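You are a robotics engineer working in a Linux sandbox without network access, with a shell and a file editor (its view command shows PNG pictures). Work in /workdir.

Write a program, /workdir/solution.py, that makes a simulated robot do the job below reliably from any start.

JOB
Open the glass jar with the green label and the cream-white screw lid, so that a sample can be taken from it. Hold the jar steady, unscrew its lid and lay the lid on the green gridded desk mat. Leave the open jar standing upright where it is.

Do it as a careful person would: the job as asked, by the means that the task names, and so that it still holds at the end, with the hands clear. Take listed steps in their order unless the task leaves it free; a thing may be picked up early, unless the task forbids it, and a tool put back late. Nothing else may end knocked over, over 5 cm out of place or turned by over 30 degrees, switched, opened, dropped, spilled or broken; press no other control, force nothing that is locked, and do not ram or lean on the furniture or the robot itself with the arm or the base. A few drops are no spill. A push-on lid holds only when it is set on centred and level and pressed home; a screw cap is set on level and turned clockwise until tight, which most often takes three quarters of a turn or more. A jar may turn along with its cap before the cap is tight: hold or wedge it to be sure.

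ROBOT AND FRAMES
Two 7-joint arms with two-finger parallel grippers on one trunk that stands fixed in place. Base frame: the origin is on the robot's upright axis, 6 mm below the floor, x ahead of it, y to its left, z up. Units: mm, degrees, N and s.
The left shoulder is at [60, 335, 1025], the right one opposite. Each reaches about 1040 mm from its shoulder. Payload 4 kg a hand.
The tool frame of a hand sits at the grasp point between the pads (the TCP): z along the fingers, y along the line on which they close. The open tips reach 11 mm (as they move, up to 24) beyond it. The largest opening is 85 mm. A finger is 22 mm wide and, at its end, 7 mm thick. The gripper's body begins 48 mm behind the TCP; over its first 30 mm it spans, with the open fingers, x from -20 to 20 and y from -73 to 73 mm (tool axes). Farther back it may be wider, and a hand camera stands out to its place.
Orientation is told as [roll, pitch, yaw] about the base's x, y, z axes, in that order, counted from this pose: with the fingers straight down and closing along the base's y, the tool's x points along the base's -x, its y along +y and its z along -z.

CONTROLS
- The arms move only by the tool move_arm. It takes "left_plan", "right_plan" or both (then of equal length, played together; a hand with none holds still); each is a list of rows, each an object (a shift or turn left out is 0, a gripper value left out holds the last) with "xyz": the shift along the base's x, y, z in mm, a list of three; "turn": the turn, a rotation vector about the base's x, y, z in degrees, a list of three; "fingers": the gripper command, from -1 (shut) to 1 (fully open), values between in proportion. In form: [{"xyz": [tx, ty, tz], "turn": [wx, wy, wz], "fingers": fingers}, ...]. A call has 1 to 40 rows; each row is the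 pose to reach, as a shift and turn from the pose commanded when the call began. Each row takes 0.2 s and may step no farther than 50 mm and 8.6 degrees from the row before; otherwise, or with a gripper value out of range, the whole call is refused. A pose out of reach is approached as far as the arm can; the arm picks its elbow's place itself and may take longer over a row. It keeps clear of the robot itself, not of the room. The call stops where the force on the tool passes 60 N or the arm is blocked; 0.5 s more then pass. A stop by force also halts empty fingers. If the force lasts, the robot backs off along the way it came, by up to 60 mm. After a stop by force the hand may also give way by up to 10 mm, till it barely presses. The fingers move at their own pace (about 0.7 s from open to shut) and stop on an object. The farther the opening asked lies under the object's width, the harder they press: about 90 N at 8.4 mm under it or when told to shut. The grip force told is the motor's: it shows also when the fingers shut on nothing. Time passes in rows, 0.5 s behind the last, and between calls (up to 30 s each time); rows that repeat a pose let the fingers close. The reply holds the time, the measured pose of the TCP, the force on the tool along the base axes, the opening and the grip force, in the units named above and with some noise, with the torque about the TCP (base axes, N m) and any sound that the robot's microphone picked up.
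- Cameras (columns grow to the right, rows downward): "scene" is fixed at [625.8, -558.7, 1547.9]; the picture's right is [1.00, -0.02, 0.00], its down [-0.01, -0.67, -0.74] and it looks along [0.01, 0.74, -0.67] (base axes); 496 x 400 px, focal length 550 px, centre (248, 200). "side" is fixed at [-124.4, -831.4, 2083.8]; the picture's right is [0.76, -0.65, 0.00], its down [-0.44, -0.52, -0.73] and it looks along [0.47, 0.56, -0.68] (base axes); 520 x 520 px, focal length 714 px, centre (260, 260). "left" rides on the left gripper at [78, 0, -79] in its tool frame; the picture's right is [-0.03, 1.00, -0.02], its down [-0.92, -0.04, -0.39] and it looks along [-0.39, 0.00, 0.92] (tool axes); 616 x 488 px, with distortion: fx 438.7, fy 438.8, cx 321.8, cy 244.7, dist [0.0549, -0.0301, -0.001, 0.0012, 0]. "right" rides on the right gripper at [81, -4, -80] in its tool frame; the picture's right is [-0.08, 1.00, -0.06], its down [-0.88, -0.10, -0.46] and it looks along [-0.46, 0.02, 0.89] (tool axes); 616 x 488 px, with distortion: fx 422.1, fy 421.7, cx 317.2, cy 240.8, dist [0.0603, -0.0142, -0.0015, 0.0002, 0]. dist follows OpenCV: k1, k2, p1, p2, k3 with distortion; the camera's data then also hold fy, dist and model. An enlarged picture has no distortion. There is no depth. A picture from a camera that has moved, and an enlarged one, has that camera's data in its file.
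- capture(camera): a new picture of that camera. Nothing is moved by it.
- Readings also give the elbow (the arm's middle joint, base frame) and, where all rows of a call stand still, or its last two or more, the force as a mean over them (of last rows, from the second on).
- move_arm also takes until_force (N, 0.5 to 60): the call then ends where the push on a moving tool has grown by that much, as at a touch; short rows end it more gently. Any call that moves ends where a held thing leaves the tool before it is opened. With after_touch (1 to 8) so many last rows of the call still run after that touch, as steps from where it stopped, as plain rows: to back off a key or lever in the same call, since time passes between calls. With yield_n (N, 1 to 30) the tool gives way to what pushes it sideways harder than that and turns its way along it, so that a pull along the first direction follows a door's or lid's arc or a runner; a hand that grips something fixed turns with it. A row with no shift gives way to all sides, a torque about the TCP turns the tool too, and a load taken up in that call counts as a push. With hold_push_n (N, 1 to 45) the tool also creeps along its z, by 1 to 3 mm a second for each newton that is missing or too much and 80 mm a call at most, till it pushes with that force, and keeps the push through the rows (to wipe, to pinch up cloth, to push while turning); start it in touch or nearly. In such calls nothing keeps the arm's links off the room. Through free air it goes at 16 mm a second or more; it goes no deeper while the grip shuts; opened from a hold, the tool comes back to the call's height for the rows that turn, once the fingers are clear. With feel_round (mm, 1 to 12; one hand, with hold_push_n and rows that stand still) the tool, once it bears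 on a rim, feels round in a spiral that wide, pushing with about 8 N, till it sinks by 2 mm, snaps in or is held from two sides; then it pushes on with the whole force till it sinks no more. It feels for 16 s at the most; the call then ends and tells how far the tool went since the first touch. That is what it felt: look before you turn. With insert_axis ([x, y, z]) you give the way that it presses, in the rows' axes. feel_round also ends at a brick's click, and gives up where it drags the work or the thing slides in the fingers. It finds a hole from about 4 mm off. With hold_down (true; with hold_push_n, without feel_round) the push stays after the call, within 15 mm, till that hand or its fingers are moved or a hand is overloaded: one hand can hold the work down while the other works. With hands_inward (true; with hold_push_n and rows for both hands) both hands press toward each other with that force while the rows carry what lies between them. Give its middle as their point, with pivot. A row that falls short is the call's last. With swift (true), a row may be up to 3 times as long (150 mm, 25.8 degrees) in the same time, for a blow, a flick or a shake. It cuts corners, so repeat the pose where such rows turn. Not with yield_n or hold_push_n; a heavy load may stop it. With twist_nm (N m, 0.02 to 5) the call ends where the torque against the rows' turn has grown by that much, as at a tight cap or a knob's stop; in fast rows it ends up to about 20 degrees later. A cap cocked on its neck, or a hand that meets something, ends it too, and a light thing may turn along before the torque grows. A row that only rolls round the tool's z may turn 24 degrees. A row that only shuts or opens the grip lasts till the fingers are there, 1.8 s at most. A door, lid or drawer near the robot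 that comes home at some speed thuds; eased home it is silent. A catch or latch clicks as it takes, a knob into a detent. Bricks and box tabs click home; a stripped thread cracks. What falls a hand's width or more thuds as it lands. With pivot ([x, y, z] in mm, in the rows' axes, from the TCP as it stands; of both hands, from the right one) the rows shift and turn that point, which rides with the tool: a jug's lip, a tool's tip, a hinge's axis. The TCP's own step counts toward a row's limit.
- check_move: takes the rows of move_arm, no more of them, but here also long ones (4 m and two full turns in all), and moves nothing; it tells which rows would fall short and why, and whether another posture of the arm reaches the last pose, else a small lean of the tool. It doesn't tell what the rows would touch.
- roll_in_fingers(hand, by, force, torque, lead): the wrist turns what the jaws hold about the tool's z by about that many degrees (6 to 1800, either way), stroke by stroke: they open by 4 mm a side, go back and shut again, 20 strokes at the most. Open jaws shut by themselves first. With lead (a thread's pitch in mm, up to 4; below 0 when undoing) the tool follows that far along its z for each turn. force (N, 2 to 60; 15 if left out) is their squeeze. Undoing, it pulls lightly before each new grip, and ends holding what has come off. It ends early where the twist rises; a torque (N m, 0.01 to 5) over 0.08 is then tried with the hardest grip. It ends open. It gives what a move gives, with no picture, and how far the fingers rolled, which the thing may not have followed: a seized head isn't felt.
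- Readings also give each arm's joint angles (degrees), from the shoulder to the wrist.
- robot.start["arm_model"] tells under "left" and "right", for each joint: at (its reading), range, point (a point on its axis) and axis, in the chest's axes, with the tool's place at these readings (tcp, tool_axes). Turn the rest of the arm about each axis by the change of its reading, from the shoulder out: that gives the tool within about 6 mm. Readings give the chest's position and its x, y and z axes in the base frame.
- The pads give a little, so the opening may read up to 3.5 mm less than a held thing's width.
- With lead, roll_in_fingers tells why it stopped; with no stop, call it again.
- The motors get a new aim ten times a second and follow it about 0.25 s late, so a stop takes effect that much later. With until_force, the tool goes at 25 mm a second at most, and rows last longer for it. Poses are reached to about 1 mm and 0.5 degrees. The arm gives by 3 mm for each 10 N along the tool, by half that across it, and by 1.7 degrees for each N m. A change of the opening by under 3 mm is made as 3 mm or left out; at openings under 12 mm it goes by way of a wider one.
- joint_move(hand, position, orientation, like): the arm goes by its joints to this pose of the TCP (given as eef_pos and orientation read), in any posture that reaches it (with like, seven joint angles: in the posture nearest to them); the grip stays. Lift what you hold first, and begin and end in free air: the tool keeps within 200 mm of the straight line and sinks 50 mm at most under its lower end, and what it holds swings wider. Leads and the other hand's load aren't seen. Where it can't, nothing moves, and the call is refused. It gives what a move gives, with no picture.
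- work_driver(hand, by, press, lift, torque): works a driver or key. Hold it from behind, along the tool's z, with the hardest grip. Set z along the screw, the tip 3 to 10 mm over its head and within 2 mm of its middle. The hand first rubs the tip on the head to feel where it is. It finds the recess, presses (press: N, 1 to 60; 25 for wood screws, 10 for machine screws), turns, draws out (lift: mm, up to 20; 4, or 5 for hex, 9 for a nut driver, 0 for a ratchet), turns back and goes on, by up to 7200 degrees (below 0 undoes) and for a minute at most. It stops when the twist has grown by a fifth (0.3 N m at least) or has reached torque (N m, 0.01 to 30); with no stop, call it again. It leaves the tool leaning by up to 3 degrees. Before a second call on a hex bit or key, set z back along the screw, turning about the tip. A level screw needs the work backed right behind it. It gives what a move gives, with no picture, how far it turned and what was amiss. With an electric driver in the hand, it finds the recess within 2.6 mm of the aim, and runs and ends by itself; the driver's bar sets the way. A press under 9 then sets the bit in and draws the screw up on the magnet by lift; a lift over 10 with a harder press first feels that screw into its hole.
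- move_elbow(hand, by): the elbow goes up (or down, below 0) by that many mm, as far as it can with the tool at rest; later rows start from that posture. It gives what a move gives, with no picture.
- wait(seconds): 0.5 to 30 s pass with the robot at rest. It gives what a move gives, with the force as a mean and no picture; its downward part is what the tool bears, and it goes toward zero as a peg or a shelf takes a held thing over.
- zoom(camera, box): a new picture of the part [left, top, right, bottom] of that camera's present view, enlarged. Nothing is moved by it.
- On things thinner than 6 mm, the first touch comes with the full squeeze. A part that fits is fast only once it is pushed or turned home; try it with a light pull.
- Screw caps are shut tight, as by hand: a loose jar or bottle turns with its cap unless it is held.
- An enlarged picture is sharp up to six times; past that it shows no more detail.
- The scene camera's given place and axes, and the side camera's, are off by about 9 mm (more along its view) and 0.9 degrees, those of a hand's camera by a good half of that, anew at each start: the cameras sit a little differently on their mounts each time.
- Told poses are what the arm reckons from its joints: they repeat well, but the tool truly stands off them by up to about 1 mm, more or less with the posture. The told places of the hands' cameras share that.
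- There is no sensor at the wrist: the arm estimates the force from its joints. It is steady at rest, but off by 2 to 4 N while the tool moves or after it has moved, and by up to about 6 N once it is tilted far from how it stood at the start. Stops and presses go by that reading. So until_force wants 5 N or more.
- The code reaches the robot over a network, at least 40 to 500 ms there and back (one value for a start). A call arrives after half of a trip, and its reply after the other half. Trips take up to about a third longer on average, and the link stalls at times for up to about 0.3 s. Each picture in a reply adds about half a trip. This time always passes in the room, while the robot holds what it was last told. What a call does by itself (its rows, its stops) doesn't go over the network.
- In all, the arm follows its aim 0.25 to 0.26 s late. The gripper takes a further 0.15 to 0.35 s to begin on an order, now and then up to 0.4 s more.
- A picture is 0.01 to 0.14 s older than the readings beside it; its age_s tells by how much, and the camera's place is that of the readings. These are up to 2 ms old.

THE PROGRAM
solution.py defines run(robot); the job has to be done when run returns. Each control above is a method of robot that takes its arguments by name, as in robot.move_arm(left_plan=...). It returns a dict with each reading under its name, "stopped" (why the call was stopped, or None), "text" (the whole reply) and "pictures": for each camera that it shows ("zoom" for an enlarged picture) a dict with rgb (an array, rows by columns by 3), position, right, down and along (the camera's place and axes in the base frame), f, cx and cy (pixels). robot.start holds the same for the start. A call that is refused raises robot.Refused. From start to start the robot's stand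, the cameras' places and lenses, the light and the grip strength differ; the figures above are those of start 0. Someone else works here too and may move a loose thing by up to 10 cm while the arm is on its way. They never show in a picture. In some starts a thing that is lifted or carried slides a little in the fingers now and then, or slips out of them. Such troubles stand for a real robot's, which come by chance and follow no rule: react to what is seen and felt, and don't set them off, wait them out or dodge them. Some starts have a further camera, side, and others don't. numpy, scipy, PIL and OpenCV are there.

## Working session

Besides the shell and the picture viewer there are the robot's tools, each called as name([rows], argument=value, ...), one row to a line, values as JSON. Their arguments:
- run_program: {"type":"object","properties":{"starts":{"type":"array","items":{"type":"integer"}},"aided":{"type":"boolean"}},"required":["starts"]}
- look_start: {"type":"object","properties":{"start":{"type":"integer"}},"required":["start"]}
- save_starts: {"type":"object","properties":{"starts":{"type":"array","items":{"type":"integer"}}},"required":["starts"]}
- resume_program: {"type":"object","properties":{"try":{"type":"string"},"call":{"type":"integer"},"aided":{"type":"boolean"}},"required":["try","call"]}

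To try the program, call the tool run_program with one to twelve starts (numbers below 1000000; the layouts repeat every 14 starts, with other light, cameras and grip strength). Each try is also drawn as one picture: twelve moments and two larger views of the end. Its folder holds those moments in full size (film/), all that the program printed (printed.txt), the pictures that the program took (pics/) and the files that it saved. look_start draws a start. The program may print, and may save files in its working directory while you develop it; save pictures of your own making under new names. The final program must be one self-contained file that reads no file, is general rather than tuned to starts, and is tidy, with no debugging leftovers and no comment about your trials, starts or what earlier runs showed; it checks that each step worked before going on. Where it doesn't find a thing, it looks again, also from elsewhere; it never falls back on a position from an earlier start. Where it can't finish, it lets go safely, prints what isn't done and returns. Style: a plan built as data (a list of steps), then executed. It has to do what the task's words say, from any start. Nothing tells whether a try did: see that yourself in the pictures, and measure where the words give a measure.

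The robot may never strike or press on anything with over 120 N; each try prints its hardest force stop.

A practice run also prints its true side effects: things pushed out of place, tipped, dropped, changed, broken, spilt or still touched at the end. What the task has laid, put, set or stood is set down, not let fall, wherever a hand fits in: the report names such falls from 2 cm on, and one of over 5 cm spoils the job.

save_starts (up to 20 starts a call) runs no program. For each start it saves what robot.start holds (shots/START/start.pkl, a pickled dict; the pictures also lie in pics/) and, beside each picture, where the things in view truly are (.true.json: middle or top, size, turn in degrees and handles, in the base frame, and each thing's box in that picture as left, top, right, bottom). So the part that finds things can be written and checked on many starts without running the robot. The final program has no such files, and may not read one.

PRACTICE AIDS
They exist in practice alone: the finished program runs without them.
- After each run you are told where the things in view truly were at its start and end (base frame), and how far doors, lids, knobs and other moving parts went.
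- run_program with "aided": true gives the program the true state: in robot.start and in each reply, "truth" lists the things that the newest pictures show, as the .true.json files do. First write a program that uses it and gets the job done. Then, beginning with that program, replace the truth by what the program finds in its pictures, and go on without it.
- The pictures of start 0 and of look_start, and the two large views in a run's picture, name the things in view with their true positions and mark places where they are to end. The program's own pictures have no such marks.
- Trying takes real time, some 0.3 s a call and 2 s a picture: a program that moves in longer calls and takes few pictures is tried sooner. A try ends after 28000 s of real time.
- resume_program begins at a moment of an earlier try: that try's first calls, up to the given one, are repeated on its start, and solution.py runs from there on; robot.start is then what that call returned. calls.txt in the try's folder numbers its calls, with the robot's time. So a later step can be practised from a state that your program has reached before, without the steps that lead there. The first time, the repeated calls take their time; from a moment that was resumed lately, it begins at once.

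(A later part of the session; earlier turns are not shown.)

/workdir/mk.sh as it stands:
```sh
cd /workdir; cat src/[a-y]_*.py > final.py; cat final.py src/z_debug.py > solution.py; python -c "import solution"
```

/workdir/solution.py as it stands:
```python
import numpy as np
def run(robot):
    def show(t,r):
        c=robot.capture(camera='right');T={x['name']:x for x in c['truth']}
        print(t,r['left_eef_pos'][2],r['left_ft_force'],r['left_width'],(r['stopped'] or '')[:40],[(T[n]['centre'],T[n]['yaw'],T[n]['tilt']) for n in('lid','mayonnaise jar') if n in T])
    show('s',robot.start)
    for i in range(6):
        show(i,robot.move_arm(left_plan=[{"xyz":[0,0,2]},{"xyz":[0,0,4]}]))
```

```bash
cd /workdir && sh mk.sh && wc -l src/* && cat src/f_job.py
```

```text
   44 src/a_head.py
  123 src/b_view.py
  139 src/c_find.py
   55 src/d_desk.py
  129 src/e_arm.py
  433 src/f_job.py
   54 src/z_debug.py
   28 src/zz_drop.py
 1005 total

# ---------------------------------------------------------------- the job

HOLD_DIP = 12        # the holding hand comes in nearly level, which keeps its camera off the lid
TURN_DIP = 15        # so does the turning hand, which keeps its wrist bent and its elbow in
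GUARD = 12           # push at which an approach is broken off
TOUCH = 6            # push that counts as a touch
PULL = 18            # pull that lifts an unscrewed lid off the neck
LIFT = 24            # takes the lid clear of the jar's neck
THREAD_PITCH = 5.0   # rise of the lid in a turn, roughly


class Job:
    def __init__(self, robot):
        self.robot = robot
        self.mounts = np.zeros((2, 6))
        readings = dict(robot.start)
        self.turner = Arm(robot, "left", readings, self.mounts[0])
        self.holder = Arm(robot, "right", readings, self.mounts[1])
        self.arms = self.turner, self.holder
        self.clear_height = np.clip(max(arm.point[2] for arm in self.arms), 1100, 1180)
        self.views = []
        self.lid = self.lid_width = self.jar = self.desk = None
        self.jar_gripped = self.lid_lifted = False

    # Looking

    def look(self, *arms):
        views = [arm.look() for arm in arms]
        self.views += views
        return views

    def lookout(self, arm, heading=0, dip=65, roll=0):
        return np.array([540, 150 * arm.outward, self.clear_height]), tool_axes(heading, dip, roll)

    def slant_view(self, arm, swing, dip, distance):
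        axes = tool_axes(arm.heading_to(self.jar.top) + swing, dip)
        return self.jar.top - distance * axes[:, 2], axes

    def survey(self, swing=0):
        """Pictures of the jar and its surroundings from both hands, which stay well clear of it."""
        heading = self.turner.heading_to(self.jar.top) + swing
        self.turner.travel((self.jar.top - 140 * level(heading) + 120 * UP, tool_axes(heading, 55)))
        self.holder.travel(self.slant_view(self.holder, 25 + swing, 35, 180))
        return self.look(*self.arms)

    def find_jar(self):
        """Finds the jar roughly, from high over the desk."""
        places = grid(np.arange(450, 1150, 8), np.arange(-500, 500, 8), np.arange(720, 1120, 8))
        self.look(*self.arms)
        for heading, dip in (0, 62), (-15, 55), (15, 55):
            for arm in self.arms:
                arm.move(self.lookout(arm, heading - 8 * arm.outward, dip))
            views = self.look(*self.arms) + [View(self.robot.capture(camera="scene")["pictures"]["scene"])]
            top, votes = next(search(views, places, jar_likeness, USUAL_LID_RADIUS, slack=2))
            if votes > 1.4:
                self.jar = Cylinder(*top + 10 * UP, USUAL_LID_RADIUS, USUAL_JAR_HEIGHT)
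                return
        raise Failure("no jar with a green label and a white lid was seen")

    def turn_cameras_up(self):
        """Rolls both hands half round, with pictures on the way for the calibration."""
        for arm in self.arms:
            for roll in 60, 120, 180:
                arm.move(self.lookout(arm, roll=-roll * arm.outward), turn_pace=8.4)
                self.look(arm)

    def measure(self):
        """Measures lid, jar and desk from close by."""
        around = np.arange(-140, 141, 4)
        for swing in 0, 10, 20:
            self.turner.move(self.slant_view(self.turner, 15 - swing, 42, 200))
            views = self.look(self.turner) + self.survey(swing)
            calibrate(self.views[-18:], self.mounts)
            places = self.jar.top + grid(around, around, around[20:-20])
            top, votes = next(search(views, places, jar_likeness, USUAL_LID_RADIUS, slack=1))
            lid, support = measure_lid(views, top)
            if votes > 1.4 and support > 0.72:
                rough = replace(lid, radius=1.17 * lid.radius, height=USUAL_JAR_HEIGHT)
                self.lid, self.jar = lid, fit_outline(views, rough, body_outline, radius=4, height=30)[0]
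                self.desk = Desk(views, self.jar)
                return
        raise Failure("the jar could not be measured")

    def follow_jar(self):
        """Looks whether the jar still stands where it stood; returns by how much it has moved."""
        views, around = self.look(*self.arms), np.arange(-150, 151, 3)
        lid, support = fit_outline(views, self.lid, lid_outline, x=5, y=5)
        if support < 0.65:
            top, votes = next(search(views, lid.top + grid(around, around, [0]), jar_likeness, lid.radius, slack=1))
            lid, support = fit_outline(views, replace(lid, x=top[0], y=top[1]), lid_outline, x=15, y=15)
            if votes < 0.6 or support < 0.6:
                raise Failure("the jar has gone from view")
        return self.move_with_lid(lid)

    def move_with_lid(self, lid):
        """Notes that the jar has moved as the lid on it has; returns how far that is."""
        shift = lid.top - self.lid.top
        self.lid, self.jar = lid, replace(self.jar, x=self.jar.x + shift[0], y=self.jar.y + shift[1])
        return np.linalg.norm(shift)

    # Holding the jar

    @property
    def jar_width(self):
        """As far as the hand can span it."""
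        return min(2 * self.jar.radius, OPEN)

    def holds_jar(self):
        return self.holder.holds(self.jar_width)

    def hold_pose(self, back=0, up=0):
        """Round the glass, from as far to the right as the arm reaches, which leaves room for the other hand.

        A jar wider than the hand opens is seated between the fingertips, as deep as it goes.
        """
        short = tip_length(self.jar_width) + np.interp(self.jar.radius, [41, 42, 43, 46], [-5, -1, 5.5, 13])
        middle = self.jar.top - 0.4 * self.jar.height * UP
        for heading in self.holder.heading_to(middle) + np.arange(39, -1, -1):
            point, axes = middle - short * level(heading), tool_axes(heading, HOLD_DIP)
            if self.holder.reaches(point, axes):
                return point - back * level(heading) + up * UP, axes
        raise Failure("the jar is out of reach")

    def hold_jar(self):
        arm = self.holder
        arm.travel(self.hold_pose(back=130, up=100))
        self.follow_jar()
        arm.travel(self.hold_pose(back=130, up=100), self.hold_pose(back=60, up=35))
        if self.follow_jar() > 8:
            raise Failure("the jar has been moved")
        arm.move(self.hold_pose(back=30), until_force=GUARD)
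        arm.settle()
        arm.try_move(self.hold_pose(), pace=4, until_force=TOUCH)
        self.jar_gripped = True
        arm.grip(self.jar_width - 11)   # the full squeeze, but no more travel that could push a slipping jar away
        if not self.holds_jar():
            raise Failure("the hand did not close on the jar")

    def release_jar(self):
        arm = self.holder
        if self.jar_gripped:
            arm.grip(OPEN)
            self.jar_gripped = False
        if arm.point[2] < self.jar.z + 20:
            backward = -level(bearing(arm.axes[:, 2]))
            arm.move((arm.point + 30 * backward + 5 * UP, arm.axes),
                     (self.jar.top + 140 * backward + 60 * UP, arm.axes), pace=15)

    # Unscrewing

    @property
    def lid_opening(self):
        return min(2 * self.lid.radius + 11, OPEN)

    def holds_lid(self):
        return self.turner.holds(2 * self.lid.radius)

    def lid_pose(self, heading, dip, tips_above=0.0):
        """Pads on both sides of the lid, their lowest corners `tips_above` its lower edge."""
        sine, cosine = np.sin(np.radians(dip)), np.cos(np.radians(dip))
        height = tip_length(2 * self.lid.radius) * sine + 11 * cosine + tips_above - self.lid.height
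        return self.lid.top + height * UP - 3 * level(heading), tool_axes(heading, dip)

    def free_headings(self, dip, rise):
        """Headings at which the lid on the jar can be taken and raised, clear of the other hand and the desk's back."""
        point, axes = self.holder.measured()
        other = cKDTree(point + self.holder.shape(self.holder.opening) @ axes.T)
        hand, straight = self.turner.shape(self.lid_opening), self.turner.heading_to(self.lid.top)
        headings = []
        for heading in np.arange(max(self.desk.rightward - 3, straight - 35), straight + 10):
            point, axes = self.lid_pose(heading, dip)
            points = [point + height * UP for height in np.linspace(0, rise, 3)]
            if any(other.query(p + hand @ axes.T, distance_upper_bound=4)[0].min() < 4 for p in points):
                break
            if all(self.turner.reaches(p, axes) for p in points):
                headings.append(heading)
        return headings

    def refit_lid(self):
        """Measures the lid on the jar anew; tells whether it is there."""
        lid, support = fit_outline(self.look(*self.arms), self.lid, lid_outline, x=7, y=7, z=5)
        if support > 0.45:
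            self.move_with_lid(lid)
        return support > 0.45

    def grip_lid(self, hard):
        """Turning takes the full squeeze, which also tells the lid's width; for carrying, a part of it will do."""
        self.turner.settle()
        self.turner.grip(0 if hard else self.lid_width - 3)
        if not self.holds_lid():
            raise Failure("the hand did not close on the lid")
        if hard:
            self.lid_width = self.turner.opening

    def lid_gives(self):
        """Pulls lightly on the lid: while it is on its thread, it holds the hand back."""
        arm, pull = self.turner, 6
        before = arm.measured()[0][2]
        arm.shift(pull * UP, pace=3)
        followed = arm.measured()[0][2] - before
        arm.shift(-pull * UP, pace=3)
        return followed > 0.6 * pull

    def unscrew_lid(self):
        """Swings the hand round the lid's axis, stroke by stroke, until the lid can be lifted off."""
        arm, dip = self.turner, TURN_DIP
        headings = self.free_headings(dip, 12)
        if len(headings) < 8:
            raise Failure("there is no room to turn the lid")
        first, last = max(headings[0], headings[-1] - 38), headings[-1]
        arm.travel((self.lid.top + 90 * UP - 50 * level(last), tool_axes(last, dip)), self.lid_pose(first, dip, 45))
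        if not self.refit_lid():
            raise Failure("the lid is not where it should be")
        arm.grip(self.lid_opening)
        arm.move(self.lid_pose(first, dip, 30), self.lid_pose(first, dip), until_force=GUARD)
        for _ in range(int(900 / (last - first))):
            if not self.holds_jar():
                raise Failure("the jar is slipping from the holding hand")
            self.grip_lid(hard=True)
            self.lid.z += THREAD_PITCH * (last - first) / 360
            arm.move(self.lid_pose(last, dip), turn_pace=5)
            gives = self.lid_gives()
            arm.grip(self.lid_opening)
            arm.travel(self.lid_pose(first, dip), turn_pace=4)
            if gives and self.lift_lid():
                return
        raise Failure("the lid does not come off")

    def lift_lid(self):
        """Takes the loose lid as steeply as the arm can, so that the hand will clear the desk, and lifts it."""
        arm, turning = self.turner, (self.turner.point, self.turner.axes)
        self.refit_lid()
        for dip in range(60, 19, -2):
            headings = self.free_headings(dip, LIFT + 4)
            if len(headings) >= 3:
                break
        else:
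            raise Failure("there is no room to lift the lid")
        pose = self.lid_pose(headings[-3], dip, 2.5)
        arm.move(pose, turn_pace=5)
        arm.raise_elbow()
        self.grip_lid(hard=False)
        if arm.shift(LIFT * UP, pace=2, until_force=PULL) or not self.holds_lid():
            self.lid.z += LIFT
            self.lid_lifted = self.holds_lid()
            return True
        arm.move(pose, pace=3)
        arm.grip(self.lid_opening)
        arm.travel(turning)
        return False

    # Laying the lid down

    def clears_jar(self, points):
        beside = points[points[:, 2] < self.jar.z + 8] - self.jar.top
        return (np.hypot(beside[:, 0], beside[:, 1]) > self.jar.radius + 5).all()

    def choose_spot(self):
        """The place and pose that put most of the held lid on bare mat, with the hand clear of things nearby."""
        arm, desk, lid = self.turner, self.desk, self.lid
        share = desk.share_on_mat(lid.radius) * (desk.room > lid.radius + 2.5)
        worth = share + 0.002 * np.minimum(desk.room - lid.radius, 10)
        peaks = (share > 0.52) & (worth > ndimage.maximum_filter(worth, 5) - 0.002)
        hand, best = arm.shape(self.lid_opening), (-np.inf, None, None)
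        for heading in desk.rightward + np.arange(0, 70, 6):
            turn = Rotation.from_euler("z", heading - bearing(arm.axes[:, 2]), degrees=True).as_matrix()
            axes, offset = turn @ arm.axes, turn @ (arm.point - lid.top) + lid.height * UP
            for place, value in zip(desk.places[peaks], worth[peaks]):
                if value > best[0] and arm.reaches(place + offset, axes):
                    points = place + offset + hand @ axes.T
                    value -= 0.002 * desk.crowding(points) + 0.0005 * abs(heading - arm.heading_to(place))
                    if value > best[0] and self.clears_jar(points):
                        best = value, place, (place + offset, axes)
        if best[1] is None:
            raise Failure("there is no free spot on the mat within reach")
        return best[1:]

    def touch_down(self, point, axes):
        """Lowers the held lid until it bears on something; returns how far above `point` that is."""
        if self.turner.try_move((point + 14 * UP, axes), pace=4, until_force=TOUCH):
            if self.turner.try_move((point - 12 * UP, axes), pace=1, until_force=TOUCH):
                raise Failure("the lid met nothing to lie on")
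        return self.turner.point[2] - point[2]

    def lay_lid(self):
        arm, hover = self.turner, 30
        if not self.lid_lifted:
            self.fetch_lid()
        spot, (point, axes) = self.choose_spot()
        start = arm.point
        self.lid = replace(self.lid, x=spot[0], y=spot[1], z=spot[2] + self.lid.height + hover)
        arm.travel((np.r_[point[:2], start[2]], axes), pace=15, turn_pace=5)
        arm.move((point + hover * UP, axes), until_force=GUARD)
        self.release_jar()
        arm.settle()

        # The lid may have slid along the pads on the way.
        forward = level(bearing(axes[:, 2]))
        seen, support = fit_outline(self.look(*self.arms), self.lid, lid_outline, x=10, y=10, z=8)
        if support > 0.7:
            slid = seen.top - self.lid.top
            point = point - (slid @ forward) * forward - slid[2] * UP

        # If it stops too high, its rim has caught on the edge of what lies next to the spot.
        for back in 0, 3, 6, 1:
            if not self.holds_lid():
                raise Failure("the lid has slipped from the hand")
            gap = self.touch_down(point - back * forward, axes)
            if gap < 5:
                break
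        if gap > 15 or not self.holds_lid():
            raise Failure("the lid could not be set down")
        self.let_go_of_lid()
        self.find_lid()
        on_mat = self.desk.at(self.desk.share_on_mat(self.lid.radius), self.lid.top[None])[0]
        if on_mat < 0.5 or self.lid.z - self.lid.height > self.desk.z + 5:
            raise Failure("the lid does not lie flat on the mat")

    def let_go_of_lid(self):
        arm = self.turner
        if arm.opening < self.lid_opening - 3:
            arm.grip(self.lid_opening)
        self.lid_lifted = False
        if arm.point[2] < self.jar.z + 45:
            arm.shift((self.jar.z + 50 - arm.point[2]) * UP, pace=12)

    def find_lid(self):
        """Finds the lid lying on the desk, or fallen back onto the jar."""
        around, resting = np.arange(-300, 301, 3), self.desk.z + self.lid.height
        places = grid(self.jar.x + around, self.jar.y + around, [resting, resting + 9, self.jar.z + 10])
        views = []
        for swing in 0, -15, 12:
            views += self.survey(swing)
            fits = [(None, 0)]
            for top, _ in itertools.islice(search(views, places, lid_likeness, self.lid.radius, slack=0), 6):
                seeing = [view for view in views if self.clears_jar(np.linspace(view.told_position, top, 60))]
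                if len(seeing) >= 2:
                    rough = Cylinder(*top, self.lid.radius, self.lid.height)
                    fits.append(fit_outline(seeing, rough, lid_outline, x=10, y=10, z=10))
            lid, support = max(fits, key=lambda fit: fit[1])
            if support > 0.8 - 0.06 * len(views):   # the more views, the less a stray thing can fit them all
                self.lid = lid
                return
        raise Failure("the lid is nowhere to be seen")

    def fetch_lid(self):
        """Takes the lid up again from where it has come to lie."""
        self.withdraw()
        self.find_lid()
        if self.lid.z > self.jar.z - 15:
            self.hold_jar()
            self.unscrew_lid()
        else:
            self.pick_up_lid()

    def pick_up_lid(self):
        """Lifts the lid off the desk, and above the jar unless it lies well to the left of it."""
        arm, desk = self.turner, self.desk
        aside = (self.jar.top - self.lid.top) @ level(desk.rightward) > self.jar.radius + self.lid.radius
        rise = 40 if aside else self.jar.z + LIFT - self.lid.z
        hand, straight, options = arm.shape(self.lid_opening), arm.heading_to(self.lid.top), []
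        for dip, heading in itertools.product(range(70, 34, -5), np.arange(desk.rightward - 10, straight + 20, 5)):
            point, axes = self.lid_pose(heading, dip, 2.5)
            points = point + hand @ axes.T
            if arm.reaches(point, axes) and arm.reaches(point + rise * UP, axes) and self.clears_jar(points):
                options.append((desk.crowding(points) + abs(dip - 58) + 0.2 * abs(heading - straight), point, axes))
        if not options:
            raise Failure("the lid lies out of reach")
        _, point, axes = min(options, key=lambda option: option[0])
        backward = -level(bearing(axes[:, 2]))
        arm.travel((np.r_[point[:2], self.jar.z + 45] + 40 * backward, axes))
        arm.move((point + rise * UP, axes), until_force=GUARD)
        arm.try_move((point, axes), pace=4, until_force=TOUCH)
        self.grip_lid(hard=False)
        self.lid_lifted = True
        self.lid.z += rise
        arm.move((arm.point + rise * UP, axes), pace=10)

    def check_jar(self):
        """The jar stands upright where it stood."""
        for swing in 0, 15:
            if fit_outline(self.survey(swing), self.jar, body_outline, x=12, y=12)[1] > 0.7:
                return
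        raise Failure("the jar is not seen standing in its place")

    # Ways out

    def withdraw(self):
        """Lets go of lid and jar; a lid that hangs in the hand is first lowered onto what is under it."""
        if self.desk is None:
            return
        if self.lid_lifted and self.holds_lid():
            self.turner.shift((self.desk.z + 10 - self.turner.point[2]) * UP, pace=2, until_force=TOUCH)
        self.let_go_of_lid()
        self.release_jar()


@dataclass
class Step:
    name: str
    action: Callable[[Job], None]
    retry_from: str = ""   # the step to take up again if this one fails


PLAN = [
    Step("find the jar", Job.find_jar),
    Step("turn the hand cameras up", Job.turn_cameras_up),
    Step("measure jar and mat", Job.measure, retry_from="measure jar and mat"),
    Step("hold the jar steady", Job.hold_jar, retry_from="measure jar and mat"),
    Step("unscrew the lid", Job.unscrew_lid, retry_from="measure jar and mat"),
    Step("lay the lid on the mat", Job.lay_lid, retry_from="lay the lid on the mat"),
    Step("see that the jar stands in its place", Job.check_jar),
]


def run(robot):
    job, names = Job(robot), [step.name for step in PLAN]
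    number, retries = 0, 6
    while number < len(PLAN):
        step = PLAN[number]
        try:
            step.action(job)
            number += 1
        except (Failure, robot.Refused) as trouble:
            print(f"Could not {step.name}: {trouble}.")
            with suppress(Failure, robot.Refused):
                job.withdraw()
            if not (step.retry_from and retries):
                print(f"Not done: {'; '.join(names[number:])}.")
                return
            number, retries = names.index(step.retry_from), retries - 1
    print("Done: the jar stands open and its lid lies on the mat.")
```

```bash
cd /workdir && cat src/a_head.py src/b_view.py src/e_arm.py; cat mk.sh; cat src/z_debug.py
```

```text
"""Open the jar with the green label and lay its lid on the green desk mat.

The right hand holds the glass, the left hand unscrews the lid stroke by stroke
and sets it down. Lengths are in mm, angles in degrees, forces in N.
"""
import itertools
from contextlib import suppress
from dataclasses import dataclass, replace
from functools import cached_property
from typing import Callable

import cv2
import numpy as np
from scipy import ndimage
from scipy.optimize import least_squares
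from scipy.spatial import cKDTree
from scipy.spatial.transform import Rotation

UP = np.array([0.0, 0.0, 1.0])
FINGERS_DOWN = np.diag([-1.0, 1.0, -1.0])


class Failure(Exception):
    """A step could not be completed."""


def ramp(value, low, high):
    """Rises from 0 at `low` to 1 at `high`."""
    return np.clip((value - low) / (high - low), 0, 1)


def level(heading):
    """Horizontal unit vector(s) for the heading(s)."""
    a = np.radians(heading)
    return np.stack([np.cos(a), np.sin(a), 0 * a], -1)


def bearing(vector):
    return np.degrees(np.arctan2(vector[..., 1], vector[..., 0]))


def grid(xs, ys, zs):
    return np.stack(np.meshgrid(xs, ys, zs, indexing="ij"), -1).astype(float)


# ---------------------------------------------------------------- pictures

class View:
    """A picture and the geometry of its camera.

    `mount` corrects a hand camera's place on its bracket (shift and turn in
    tool axes); it is shared by all views of that camera.
    """

    def __init__(self, picture, mount=np.zeros(6), tool=np.eye(3)):
        self.rgb, self.mount, self.tool = np.ascontiguousarray(picture["rgb"], np.uint8), mount, tool
        self.told_position = np.array(picture["position"], float)
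        self.told_axes = np.array([picture[k] for k in ("right", "down", "along")], float).T
        self.focal = np.array([picture["f"], picture.get("fy", picture["f"])])
        self.centre = np.array([picture["cx"], picture["cy"]]) - 0.5
        self.distortion = np.array(picture.get("dist", np.zeros(5)), float)

    def pose(self):
        turn = Rotation.from_rotvec(self.tool @ self.mount[3:], degrees=True).as_matrix()
        return self.told_position + self.tool @ self.mount[:3], turn @ self.told_axes

    def project(self, points):
        """Pixels of points in the base frame."""
        position, axes = self.pose()
        local = (points - position) @ axes
        depth = np.maximum(local[..., 2], 1)
        x, y = np.clip(local[..., 0] / depth, -1.2, 1.2), np.clip(local[..., 1] / depth, -1.2, 1.2)
        k1, k2, p1, p2, k3 = self.distortion
        r2 = x * x + y * y
        gain = 1 + r2 * (k1 + r2 * (k2 + r2 * k3)) + 2 * (p1 * y + p2 * x)
        return np.stack([x * gain + p2 * r2, y * gain + p1 * r2], -1) * self.focal + self.centre

    def sample(self, image, points):
        """Values of a one-channel image at points in the base frame, 0 outside the picture."""
        return lookup(image, self.project(points))

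    @cached_property
    def colour(self):
        """Red, green and blue planes, scaled so that the picture's whites are 1."""
        rgb = self.rgb.astype(np.float32) + 1
        palest = rgb[rgb.min(-1) >= np.percentile(rgb.min(-1), 97)]
        white = np.median(palest, 0)
        tint = np.clip(white / white.mean(), 0.88, 1.12)
        return np.moveaxis(rgb / tint / max(white.mean(), 140), -1, 0)

    @cached_property
    def pale(self):
        return self.colour.min(0)

    @cached_property
    def white(self):
        return ramp(self.pale, 0.45, 0.7) * ramp(self.pale / self.colour.max(0), 0.68, 0.82)

    @cached_property
    def label_green(self):
        r, g, b = self.colour
        return ramp((g - np.maximum(r, b)) / (g + 0.05), 0.2, 0.33)

    @cached_property
    def mat_green(self):
        r, g, b = self.colour
        return ramp((g - r) / (g + 0.1), 0.15, 0.3) * ramp((b - r) / (abs(g - r) + 0.02), 0.25, 0.45) * (g > b)

    @cached_property
    def wood(self):
        r, g, b = self.colour
        return ramp((r - g) / (r + 0.15), 0.08, 0.16) * ramp((r - b) / (r + 0.15), 0.14, 0.24)

    @cached_property
    def mat_lines(self):
        fine, coarse = (ndimage.gaussian_filter(self.colour.mean(0), blur) for blur in (0.8, 2.5))
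        return (fine - coarse) * (ndimage.gaussian_filter(self.mat_green, 3) > 0.7)

    @cached_property
    def features(self):
        """Rays (camera axes) and descriptors of distinctive spots."""
        sift = cv2.SIFT_create(1500, contrastThreshold=0.02, enable_precise_upscale=True)
        spots, described = sift.detectAndCompute(cv2.cvtColor(self.rgb, cv2.COLOR_RGB2GRAY), None)
        if len(spots) < 2:
            return np.empty((0, 3)), None
        flat = (np.array([s.pt for s in spots]) - self.centre) / self.focal
        flat = cv2.undistortPoints(flat[:, None], np.eye(3), self.distortion)[:, 0]
        return np.c_[flat, np.ones(len(flat))], np.sqrt(described / described.sum(1, keepdims=True))


def lookup(image, pixels):
    return ndimage.map_coordinates(image, [pixels[..., 1], pixels[..., 0]], order=1, output=np.float32)


def ray_miss(a, b, rays_a, rays_b):
    """By how many pixels matched rays of two views fail to meet."""
    (from_a, axes_a), (from_b, axes_b) = a.pose(), b.pose()
    line_a = np.cross(from_b - from_a, rays_b @ axes_b.T) @ axes_a
    line_b = np.cross(from_b - from_a, rays_a @ axes_a.T) @ axes_b
    return a.focal[0] * (rays_a * line_a).sum(1) / np.linalg.norm(np.c_[line_a[:, :2], line_b[:, :2]], axis=1)


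def calibrate(views, mounts):
    """Adjusts `mounts` in place so that the views agree on the spots they share."""
    pairs = []
    for a, b in itertools.combinations(views, 2):
        (rays_a, described_a), (rays_b, described_b) = a.features, b.features
        if not len(rays_a) or not len(rays_b) or np.linalg.norm(a.told_position - b.told_position) < 30:
            continue
        matches = [m for m, second in cv2.BFMatcher().knnMatch(described_a, described_b, k=2)
                   if m.distance < 0.8 * second.distance]
        rays_a, rays_b = rays_a[[m.queryIdx for m in matches]], rays_b[[m.trainIdx for m in matches]]
        moved = np.linalg.norm(rays_a - rays_b, axis=1) > 0.01  # the fingers ride with the camera
        good = moved & (abs(ray_miss(a, b, rays_a, rays_b)) < 20)
        if good.sum() >= 8:
            pairs.append((a, b, rays_a[good], rays_b[good]))
    spread = np.tile([4, 4, 4, 0.4, 0.4, 0.4], len(mounts))

    def residuals(guess, tolerance):
        mounts.flat = guess
        misses = [ray_miss(*pair) / tolerance for pair in pairs]
        return np.concatenate([guess / spread] + [np.sign(m) * np.sqrt(np.log1p(m * m) * min(1, 40 / len(m)))
                                                  for m in misses])

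    for tolerance in (6, 3, 1.5, 0.7):
        mounts.flat = least_squares(residuals, mounts.flatten(), x_scale=spread, args=(tolerance,)).x


# ---------------------------------------------------------------- the arms

OPEN = 85.0           # widest opening
HAND_LENGTH = 310.0   # wrist to grasp point
WRIST_REACH = 721.0   # shoulder to wrist, with the elbow still a little bent


def tool_axes(heading, dip, roll=180):
    """Fingers pointing along `heading`, `dip` below the horizontal; the default roll puts the camera on top."""
    aim = Rotation.from_euler("ZY", [heading, dip - 90], degrees=True).as_matrix()
    return aim @ FINGERS_DOWN @ Rotation.from_euler("z", roll, degrees=True).as_matrix()


def tip_length(opening):
    """How far the fingertips reach beyond the grasp point."""
    return 11 + 0.37 * (OPEN - opening)


def box_points(*sides):
    return grid(*[np.linspace(a, b, int(abs(b - a) / 6) + 2) for a, b in sides]).reshape(-1, 3)


class Arm:
    """One arm with its gripper and camera. A pose is a pair of grasp point and tool axes."""

    def __init__(self, robot, side, readings, mount):
        self.robot, self.side, self.readings, self.mount = robot, side, readings, mount
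        self.outward = 1 if side == "left" else -1
        self.shoulder = np.array([60.0, 335.0 * self.outward, 1025.0])
        self.point, self.axes = self.measured()
        self.camera = (self.look().told_position - self.point) @ self.axes

    def measured(self):
        turn = Rotation.from_euler("xyz", self.readings[f"{self.side}_orientation"], degrees=True)
        return np.array(self.readings[f"{self.side}_eef_pos"], float), turn.as_matrix() @ FINGERS_DOWN

    @property
    def opening(self):
        return self.readings[f"{self.side}_width"]

    def holds(self, width):
        """Whether the fingers press on something about that wide."""
        return self.readings[f"{self.side}_grip_force"] > 8 and -8 < self.opening - width < 4

    def look(self):
        picture = self.robot.capture(camera=self.side)["pictures"][self.side]
        return View(picture, self.mount, self.measured()[1])

    def heading_to(self, point):
        return bearing(point - self.shoulder)

    def reaches(self, point, axes):
        return np.linalg.norm(point - HAND_LENGTH * axes[:, 2] - self.shoulder) <= WRIST_REACH

    def shape(self, opening):
        """Points that fill the hand, in tool axes."""
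        half, tip = opening / 2, tip_length(opening)
        finger = np.vstack([box_points((-11, 11), (half, half + 7), (tip - 8, tip)),
                            box_points((-11, 11), (half, half + 13), (tip - 37, tip - 8)),
                            box_points((-14, 14), (half, half + 31), (tip - 54, tip - 42)),
                            box_points((-14, 14), (50, max(68, half + 27)), (-90, tip - 54)),
                            box_points((-19, 19), (13, half + 12), (-75, tip - 38))])
        return np.vstack([finger, finger * [1, -1, 1],
                          box_points((-15, 15), (-42, 42), (-98, -48)),                     # palm
                          box_points((-34, 34), (-34, 34), (-200, -98)),                    # body
                          box_points((-55, -30), (-20, 20), (-118, -82)),                   # connector
                          box_points((30, 78), (-46, 46), (-165, -138)),                    # bracket
                          box_points((-16, 18), (-13, 13), (-32, -1)) + self.camera])

    def command(self, rows, **options):
        """Plays the rows; tells whether they ran to their end."""
        reply = self.robot.move_arm(**{f"{self.side}_plan": rows}, **options)
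        self.readings.update(reply)
        if reply["stopped"] or any(f"{self.side} hand out of reach" in key for key in reply):
            self.point, self.axes = self.measured()
            return False
        return True

    def path(self, poses, pace, turn_pace):
        """Straight lines through the poses, in steps no longer than the paces."""
        path = []
        for (start, start_axes), (end, end_axes) in zip([(self.point, self.axes), *poses], poses):
            turn = Rotation.from_matrix(end_axes @ start_axes.T).as_rotvec(degrees=True)
            count = int(max(np.linalg.norm(end - start) / pace, np.linalg.norm(turn) / turn_pace)) + 1
            path += [(start + t * (end - start), Rotation.from_rotvec(t * turn, degrees=True).as_matrix() @ start_axes)
                     for t in np.arange(1, count + 1) / count]
        return path

    def try_move(self, *poses, pace=30, turn_pace=7, **options):
        """Goes through the poses; tells whether it arrived."""
        path = self.path(poses, pace, turn_pace)
        for first in range(0, len(path), 40):
            part = path[first:first + 40]
            rows = [{"xyz": (point - self.point).tolist(),
                     "turn": Rotation.from_matrix(axes @ self.axes.T).as_rotvec(degrees=True).tolist()}
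                    for point, axes in part]
            if not self.command(rows, **options):
                return False
            self.point, self.axes = part[-1]
        return True

    def move(self, *poses, **options):
        if not self.try_move(*poses, **options) and np.linalg.norm(self.point - poses[-1][0]) > 3:
            raise Failure(f"the {self.side} hand could not get to its place")

    def travel(self, *poses, **options):
        """A longer move through free air, in legs, so that the elbow never swings out toward the furniture."""
        for leg in self.path(poses, 120, 12):
            self.move(leg, **options)
            self.raise_elbow()

    def raise_elbow(self):
        sideways = level(self.heading_to(self.point - HAND_LENGTH * self.axes[:, 2]) + 90 * self.outward)
        if (self.readings[f"{self.side}_elbow"] - self.shoulder) @ sideways > 35:
            self.readings.update(self.robot.move_elbow(hand=self.side, by=150))

    def shift(self, by, **options):
        return self.try_move((self.point + by, self.axes), **options)

    def settle(self):
        """Takes out what the free hand stands off its commanded place."""
        error = self.point - self.measured()[0]
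        if 0.7 < np.linalg.norm(error) < 30:
            self.command([{"xyz": error.tolist()}])

    def grip(self, opening):
        self.command([{"fingers": float(np.clip(2 * opening / OPEN - 1, -1, 1))}])

cd /workdir; cat src/[a-y]_*.py > final.py; cat final.py src/z_debug.py > solution.py; python -c "import solution"

# ======== development only
import pickle, traceback
np.set_printoptions(suppress=True, precision=1, linewidth=250)
_LOG=[];_T={};_JOB=[];_N=[0]
def _log(*a): _LOG.append(' '.join(str(x) for x in a))
def _tr(n):
    t=_T.get(n)
    return None if t is None else (np.r_[t['centre'][:2],t['foot_top_z'][1]],t['size'],t['yaw'],t['tilt'])
class _Spy:
    def __init__(s,r): s.r=r;s.start=r.start;s.Refused=r.Refused
    def __getattr__(s,n):
        def f(**k):
            r=getattr(s.r,n)(**k);_N[0]+=1
            if r.get('pictures'):
                for t in r.get('truth') or []: _T[t['name']]=t
            if n=='move_arm':
                a='left' if 'left_plan' in k else 'right';o='left' if a=='right' else 'right';rows=k[a+'_plan'];g=lambda q:np.array(r[a+'_'+q])
                ex={q:v for q,v in r.items() if not q.startswith(('left_','right_','chest','left joints','right joints')) and q not in('text','truth','pictures','t','stops so far') and v}
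                _log(f"#{_N[0]} {r['t']:.1f} {a[0]} n{len(rows)}",'grip %.0f'%((rows[-1]['fingers']+1)*42.5) if 'fingers' in rows[-1] else np.array(rows[-1]['xyz']),'p',g('eef_pos'),'F',g('ft_force'),'Tz',g('wrist_torque')[2],'w',f"{g('width')}/{g('grip_force'):.0f}",'q',g('joint angles').round().astype(int),'e',g('elbow').round().astype(int),'|oF',np.array(r[o+'_ft_force']),'ow',r[o+'_width'],ex or '')
            if n=='move_elbow': a=k['hand'];_log(f'#{_N[0]} ELBOW',a,r[a+'_eef_pos'],'q',np.round(r[a+'_joint angles']).astype(int),'e',np.round(r[a+'_elbow']),r['stopped'] or '')
            return r
        return f
_fit=fit_outline
def fit_outline(views,shape,outline,**free):
    s,q=_fit(views,shape,outline,**free);t=_tr('lid' if outline is lid_outline else 'mayonnaise jar')
    _log(f'  FIT#{_N[0]}',outline.__name__,list(free),s.top,np.array([2*s.radius,s.height]),'moved',s.top-shape.top,'q %.2f'%q,*(('err',s.top-t[0],*t[1:]) if t else ()));return s,q
_search=search
def search(*a,**k):
    for p,v in _search(*a,**k): _log('  SEARCH',p,'%.2f'%v);yield p,v
_init=Job.__init__
def _i(s,r): _JOB.append(s);_init(s,r)
Job.__init__=_i
def _wrap(name):
    f=getattr(Job,name)
    def g(s,*a,**k):
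        r=f(s,*a,**k)
        if name=='free_headings':
            if r:_log('  HEAD',a,round(r[0]),round(r[-1]))
        elif name=='choose_spot': _log('  SPOT',r[0],'heading %.0f'%bearing(r[1][1][:,2]),'desk %.1f'%s.desk.rightward,'share',s.desk.at(s.desk.share_on_mat(s.lid.radius),r[0][None])*100,_tr('gridded desk mat'))
        else: _log('  '+name,r)
        return r
    setattr(Job,name,g)
for _n in('free_headings','choose_spot','lid_gives','touch_down'): _wrap(_n)
_fi=Failure.__init__
def _f(s,*a): _log('  FAILURE',*a);Exception.__init__(s,*a)
Failure.__init__=_f
_run=run
def run(robot):
    try: _run(_Spy(robot))
    except Exception: print(traceback.format_exc()[-900:])
    j=_JOB[0];_log('mounts',j.mounts.ravel().round(2).tolist())
    open('log.txt','w').write('\n'.join(_LOG)+'\n')
    pickle.dump(dict(mounts=j.mounts,truth=_T,views=[dict(rgb=v.rgb,position=v.told_position,right=v.told_axes[:,0],down=v.told_axes[:,1],along=v.told_axes[:,2],f=v.focal[0],fy=v.focal[1],cx=v.centre[0]+.5,cy=v.centre[1]+.5,dist=v.distortion,tool=v.tool,arm=int(np.shares_memory(v.mount,j.mounts[1]))) for v in j.views]),open('d.pkl','wb'))
```

```bash
cd /workdir && cat src/c_find.py src/d_desk.py
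```

```text
# ---------------------------------------------------------------- finding the jar and its lid

USUAL_LID_RADIUS, USUAL_LID_HEIGHT, USUAL_JAR_HEIGHT = 35.0, 17.0, 130.0  # first guesses, measured later


@dataclass
class Cylinder:
    """An upright cylinder, placed by the middle of its top."""
    x: float
    y: float
    z: float
    radius: float
    height: float

    @property
    def top(self):
        return np.array([self.x, self.y, self.z])

    def rim(self, headings, down, inset):
        """Points `inset` inside the wall, the share `down` of the way from top to foot."""
        return self.top + (self.radius - inset) * level(headings) - np.multiply.outer(down * self.height, UP)


def jar_likeness(view, tops, radius):
    """How much each place looks like the middle of a white lid over a green label."""
    inside = [view.sample(view.white, tops + 0.65 * radius * way) for way in level(np.arange(0, 360, 60))]
    around = [view.sample(view.white, tops + 1.6 * radius * way) for way in level(np.arange(0, 360, 45))]
    facing = bearing(view.told_position - tops)
    label = [view.sample(view.label_green, tops + 1.15 * radius * level(facing + side) - depth * radius * UP)
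             for side in (-50, -25, 0, 25, 50) for depth in (1.9, 2.3, 2.7)]
    lid = (view.sample(view.white, tops) > 0.5) * np.mean(inside, 0) ** 3 * (1 - np.mean(around, 0))
    return lid * ramp(np.mean(label, 0), 0, 0.45)


def lid_likeness(view, tops, radius):
    """How much each place looks like the middle of a loose lid, either way up: a disc paler than what is round it."""
    facing, steps = bearing(view.told_position - tops), []
    for side in range(-170, 180, 20):
        way, wall = level(facing + side), USUAL_LID_HEIGHT * (abs(side) < 90)
        inside, outside = tops + 0.8 * radius * way, tops + 1.2 * radius * way - wall * UP
        steps.append(ramp(view.sample(view.pale, inside) - view.sample(view.pale, outside), 0.04, 0.25))
    return np.mean(steps, 0) ** 6


def search(views, places, likeness, radius, slack):
    """Places on a grid that the views favour, best first, with their votes (at most 1 a view).

    Each view may be off by `slack` cells.
    """
    votes = 0
    for view in views:
        score = np.zeros(places.shape[:-1])
        bright = view.sample(view.pale, places) > 0.35
        score[bright] = likeness(view, places[bright], radius)
        votes = votes + 0.75 * np.sqrt(ndimage.maximum_filter(score, 2 * slack + 1)) + 0.25 * score
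    while True:
        best = places[np.unravel_index(votes.argmax(), votes.shape)]
        yield best, votes.max()
        votes[np.linalg.norm(places - best, axis=-1) < 1.3 * radius] = 0


def lid_outline(lid, eye):
    """A lid's silhouette with its rounded edges, as counter-clockwise runs of rim points."""
    facing, half = facing_arc(lid, eye)
    runs = [(facing + np.arange(half, 360 - half, 6), 0.06, 0.6), (facing + np.arange(-half, half, 6), 0.96, 0.2)]
    return [run for run in runs if len(run[0]) > 2]


def body_outline(body, eye):
    """The flanks and the rounded foot of a jar, as counter-clockwise runs of rim points."""
    facing, half = facing_arc(body, eye)
    flank = np.linspace(0.4, 0.85, 16)
    return [(facing - half, flank, -0.6), (facing + half, flank[::-1], -0.6),
            (facing + np.linspace(-50, 50, 16), 0.97, 1.2)]


def facing_arc(cylinder, eye):
    """Middle and half width of the side of a cylinder that is seen from `eye`."""
    toward = eye - cylinder.top
    return bearing(toward), np.degrees(np.arccos(cylinder.radius / max(np.hypot(*toward[:2]), cylinder.radius)))


def edge_profiles(view, shape, outline, free, offsets):
    """Edge strength across each outline point, and how the point moves with each free parameter."""
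    eye, axes = view.pose()

    def trace(cylinder):
        return [view.project(cylinder.rim(*run)) for run in outline(shape, eye)]

    pixels = np.vstack(trace(shape))
    outward = np.vstack([np.gradient(run, axis=0) for run in trace(shape)])[:, ::-1] * [-1, 1]
    outward /= np.linalg.norm(outward, axis=1, keepdims=True) + 1e-9
    scale = view.focal[0] / max((shape.top - eye) @ axes[:, 2], 50)
    across = pixels[:, None] + outward[:, None] * offsets[:, None] * scale
    shown = ((across > 0) & (across < np.array(view.rgb.shape[1::-1]) - 1)).all((1, 2))
    blur = 0.8 / scale / (offsets[1] - offsets[0])
    brightness = lookup(view.pale if outline is lid_outline else view.colour.mean(0), across)
    fall = -2.5 * blur * ndimage.gaussian_filter1d(brightness, blur, order=1, mode="nearest")
    local_peak = ndimage.maximum_filter1d(fall, int(8 * blur) | 1)
    strength = np.maximum(fall / (np.maximum(local_peak, 0) + 0.03), 0) ** 2
    nudged = [np.vstack(trace(replace(shape, **{name: getattr(shape, name) + 1}))) for name in free]
    motion = np.stack([((n - pixels) * outward).sum(1) / scale for n in nudged], 1)
    return strength[shown], motion[shown]


def fit_outline(views, shape, outline, **free):
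    """Fits the named parameters, each within the given leeway, to light-on-dark edges.

    Returns the fitted shape and the share of its outline that lies on an edge.
    """
    random = np.random.default_rng(0)
    leeway, step, support = np.array(list(free.values()), float), 0.2, 0.0
    for narrowing in (1, 0.6, 0.35, 0.2, 0.1, 0.05):
        span = 1.5 * leeway.max() * narrowing + 3
        offsets = np.arange(-span, span, step)
        strength, motion = map(np.vstack, zip(*[edge_profiles(v, shape, outline, free, offsets) for v in views]))
        if len(strength) < 15:
            continue
        eased = ndimage.maximum_filter1d(strength, int(0.2 * leeway.max() * narrowing / step) | 1)
        changes = random.uniform(-1, 1, (6000, len(free))) * leeway * narrowing
        changes[0] = 0
        columns = np.clip((changes @ motion.T + span) / step + 0.5, 0, len(offsets) - 1).astype(int)
        rows = np.arange(len(strength))
        best = eased[rows, columns].sum(1).argmax()
        shape = replace(shape, **{name: getattr(shape, name) + change for name, change in zip(free, changes[best])})
        support = np.mean(ndimage.maximum_filter1d(strength, 11)[rows, columns[best]] > 0.35)
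    return shape, support


def measure_lid(views, near):
    """Place and size of the lid whose top is roughly at `near`, and the support for them."""
    fits = []
    for rise in 0, 15, 30:
        rough = Cylinder(*near + rise * UP, USUAL_LID_RADIUS, USUAL_LID_HEIGHT)
        lid, _ = fit_outline(views, rough, lid_outline, x=20, y=20, z=22, radius=4)
        fits.append(fit_outline(views, lid, lid_outline, x=5, y=5, z=7, radius=3, height=3))
    return max(fits, key=lambda fit: fit[1])


# ---------------------------------------------------------------- the desk

class Desk:
    """A plan view of the desk round the jar: where the mat lies bare and where things stand."""
    CELL, HALF = 1.5, 330

    def __init__(self, views, jar):
        near = np.arange(-200, 200, 2)
        self.z = max(jar.z - jar.height + np.arange(-30, 8, 1.5),
                     key=lambda z: self.grid_agreement(views, grid(jar.x + near, jar.y + near, [z])))
        self.corner = jar.top[:2] - self.HALF
        span = np.arange(0, 2 * self.HALF, self.CELL)
        self.places = grid(self.corner[0] + span, self.corner[1] + span, [self.z])[:, :, 0]

        green = np.array([view.sample(view.mat_green, self.places) > 0.5 for view in views])
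        sure = ndimage.binary_opening(ndimage.binary_closing(green.sum(0) >= 2), iterations=2)
        if sure.sum() * self.CELL ** 2 < 3000:
            raise Failure("the green mat was not found")
        self.mat = ndimage.binary_closing(ndimage.binary_dilation(sure, iterations=25, mask=green.any(0)))

        # Heading of the mat's long side, from left to right.
        slope = np.gradient(ndimage.gaussian_filter(sure.astype(float), 3))
        side = np.degrees(np.angle(((slope[0] + 1j * slope[1]) ** 4).sum())) / 4
        side = max(side, side + 90, key=lambda heading: np.std(self.places[sure] @ level(heading)))
        self.rightward = (side + 160) % 180 - 160

        along = self.places @ level(self.rightward + np.array([0, 90])).T
        low, high = np.percentile(along[sure], [0.5, 99.5], axis=0)
        self.far_edge = high[1]
        covered = ((along > low + 4) & (along < high - 4)).all(-1) & ~self.mat
        wood = np.mean([view.sample(view.wood, self.places) for view in views], 0)
        self.clutter = np.where(covered, 1, (1 - wood) * ~ndimage.binary_dilation(self.mat, iterations=3))
        self.room = self.CELL * (ndimage.distance_transform_edt(~ndimage.binary_opening(self.clutter > 0.6)) - 0.5)

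    @staticmethod
    def grid_agreement(views, places):
        lines = [view.sample(view.mat_lines, places) for view in views]
        return sum((a * b).sum() for a, b in itertools.combinations(lines, 2))

    def at(self, plan, points):
        return lookup(plan, (points[..., 1::-1] - self.corner[::-1]) / self.CELL)

    def share_on_mat(self, radius):
        """For each place, the share of a disc there that lies on bare mat."""
        offsets = np.arange(-(radius // self.CELL), radius // self.CELL + 1) * self.CELL
        disc = np.hypot(*np.meshgrid(offsets, offsets)) <= radius
        return cv2.filter2D(self.mat.astype(np.float32), -1, disc / disc.sum())

    def crowding(self, hand):
        """A cost for hand points that hang low over things of unknown height, or reach behind the mat."""
        lowness = ramp(hand[:, 2] - self.z, 75, 35) ** 2
        behind = ramp(hand @ level(self.rightward + 90) - self.far_edge, 0, 15)
        return (lowness * (self.at(self.clutter, hand) + 0.1 * (1 - self.at(self.mat, hand))) + behind).sum()
```

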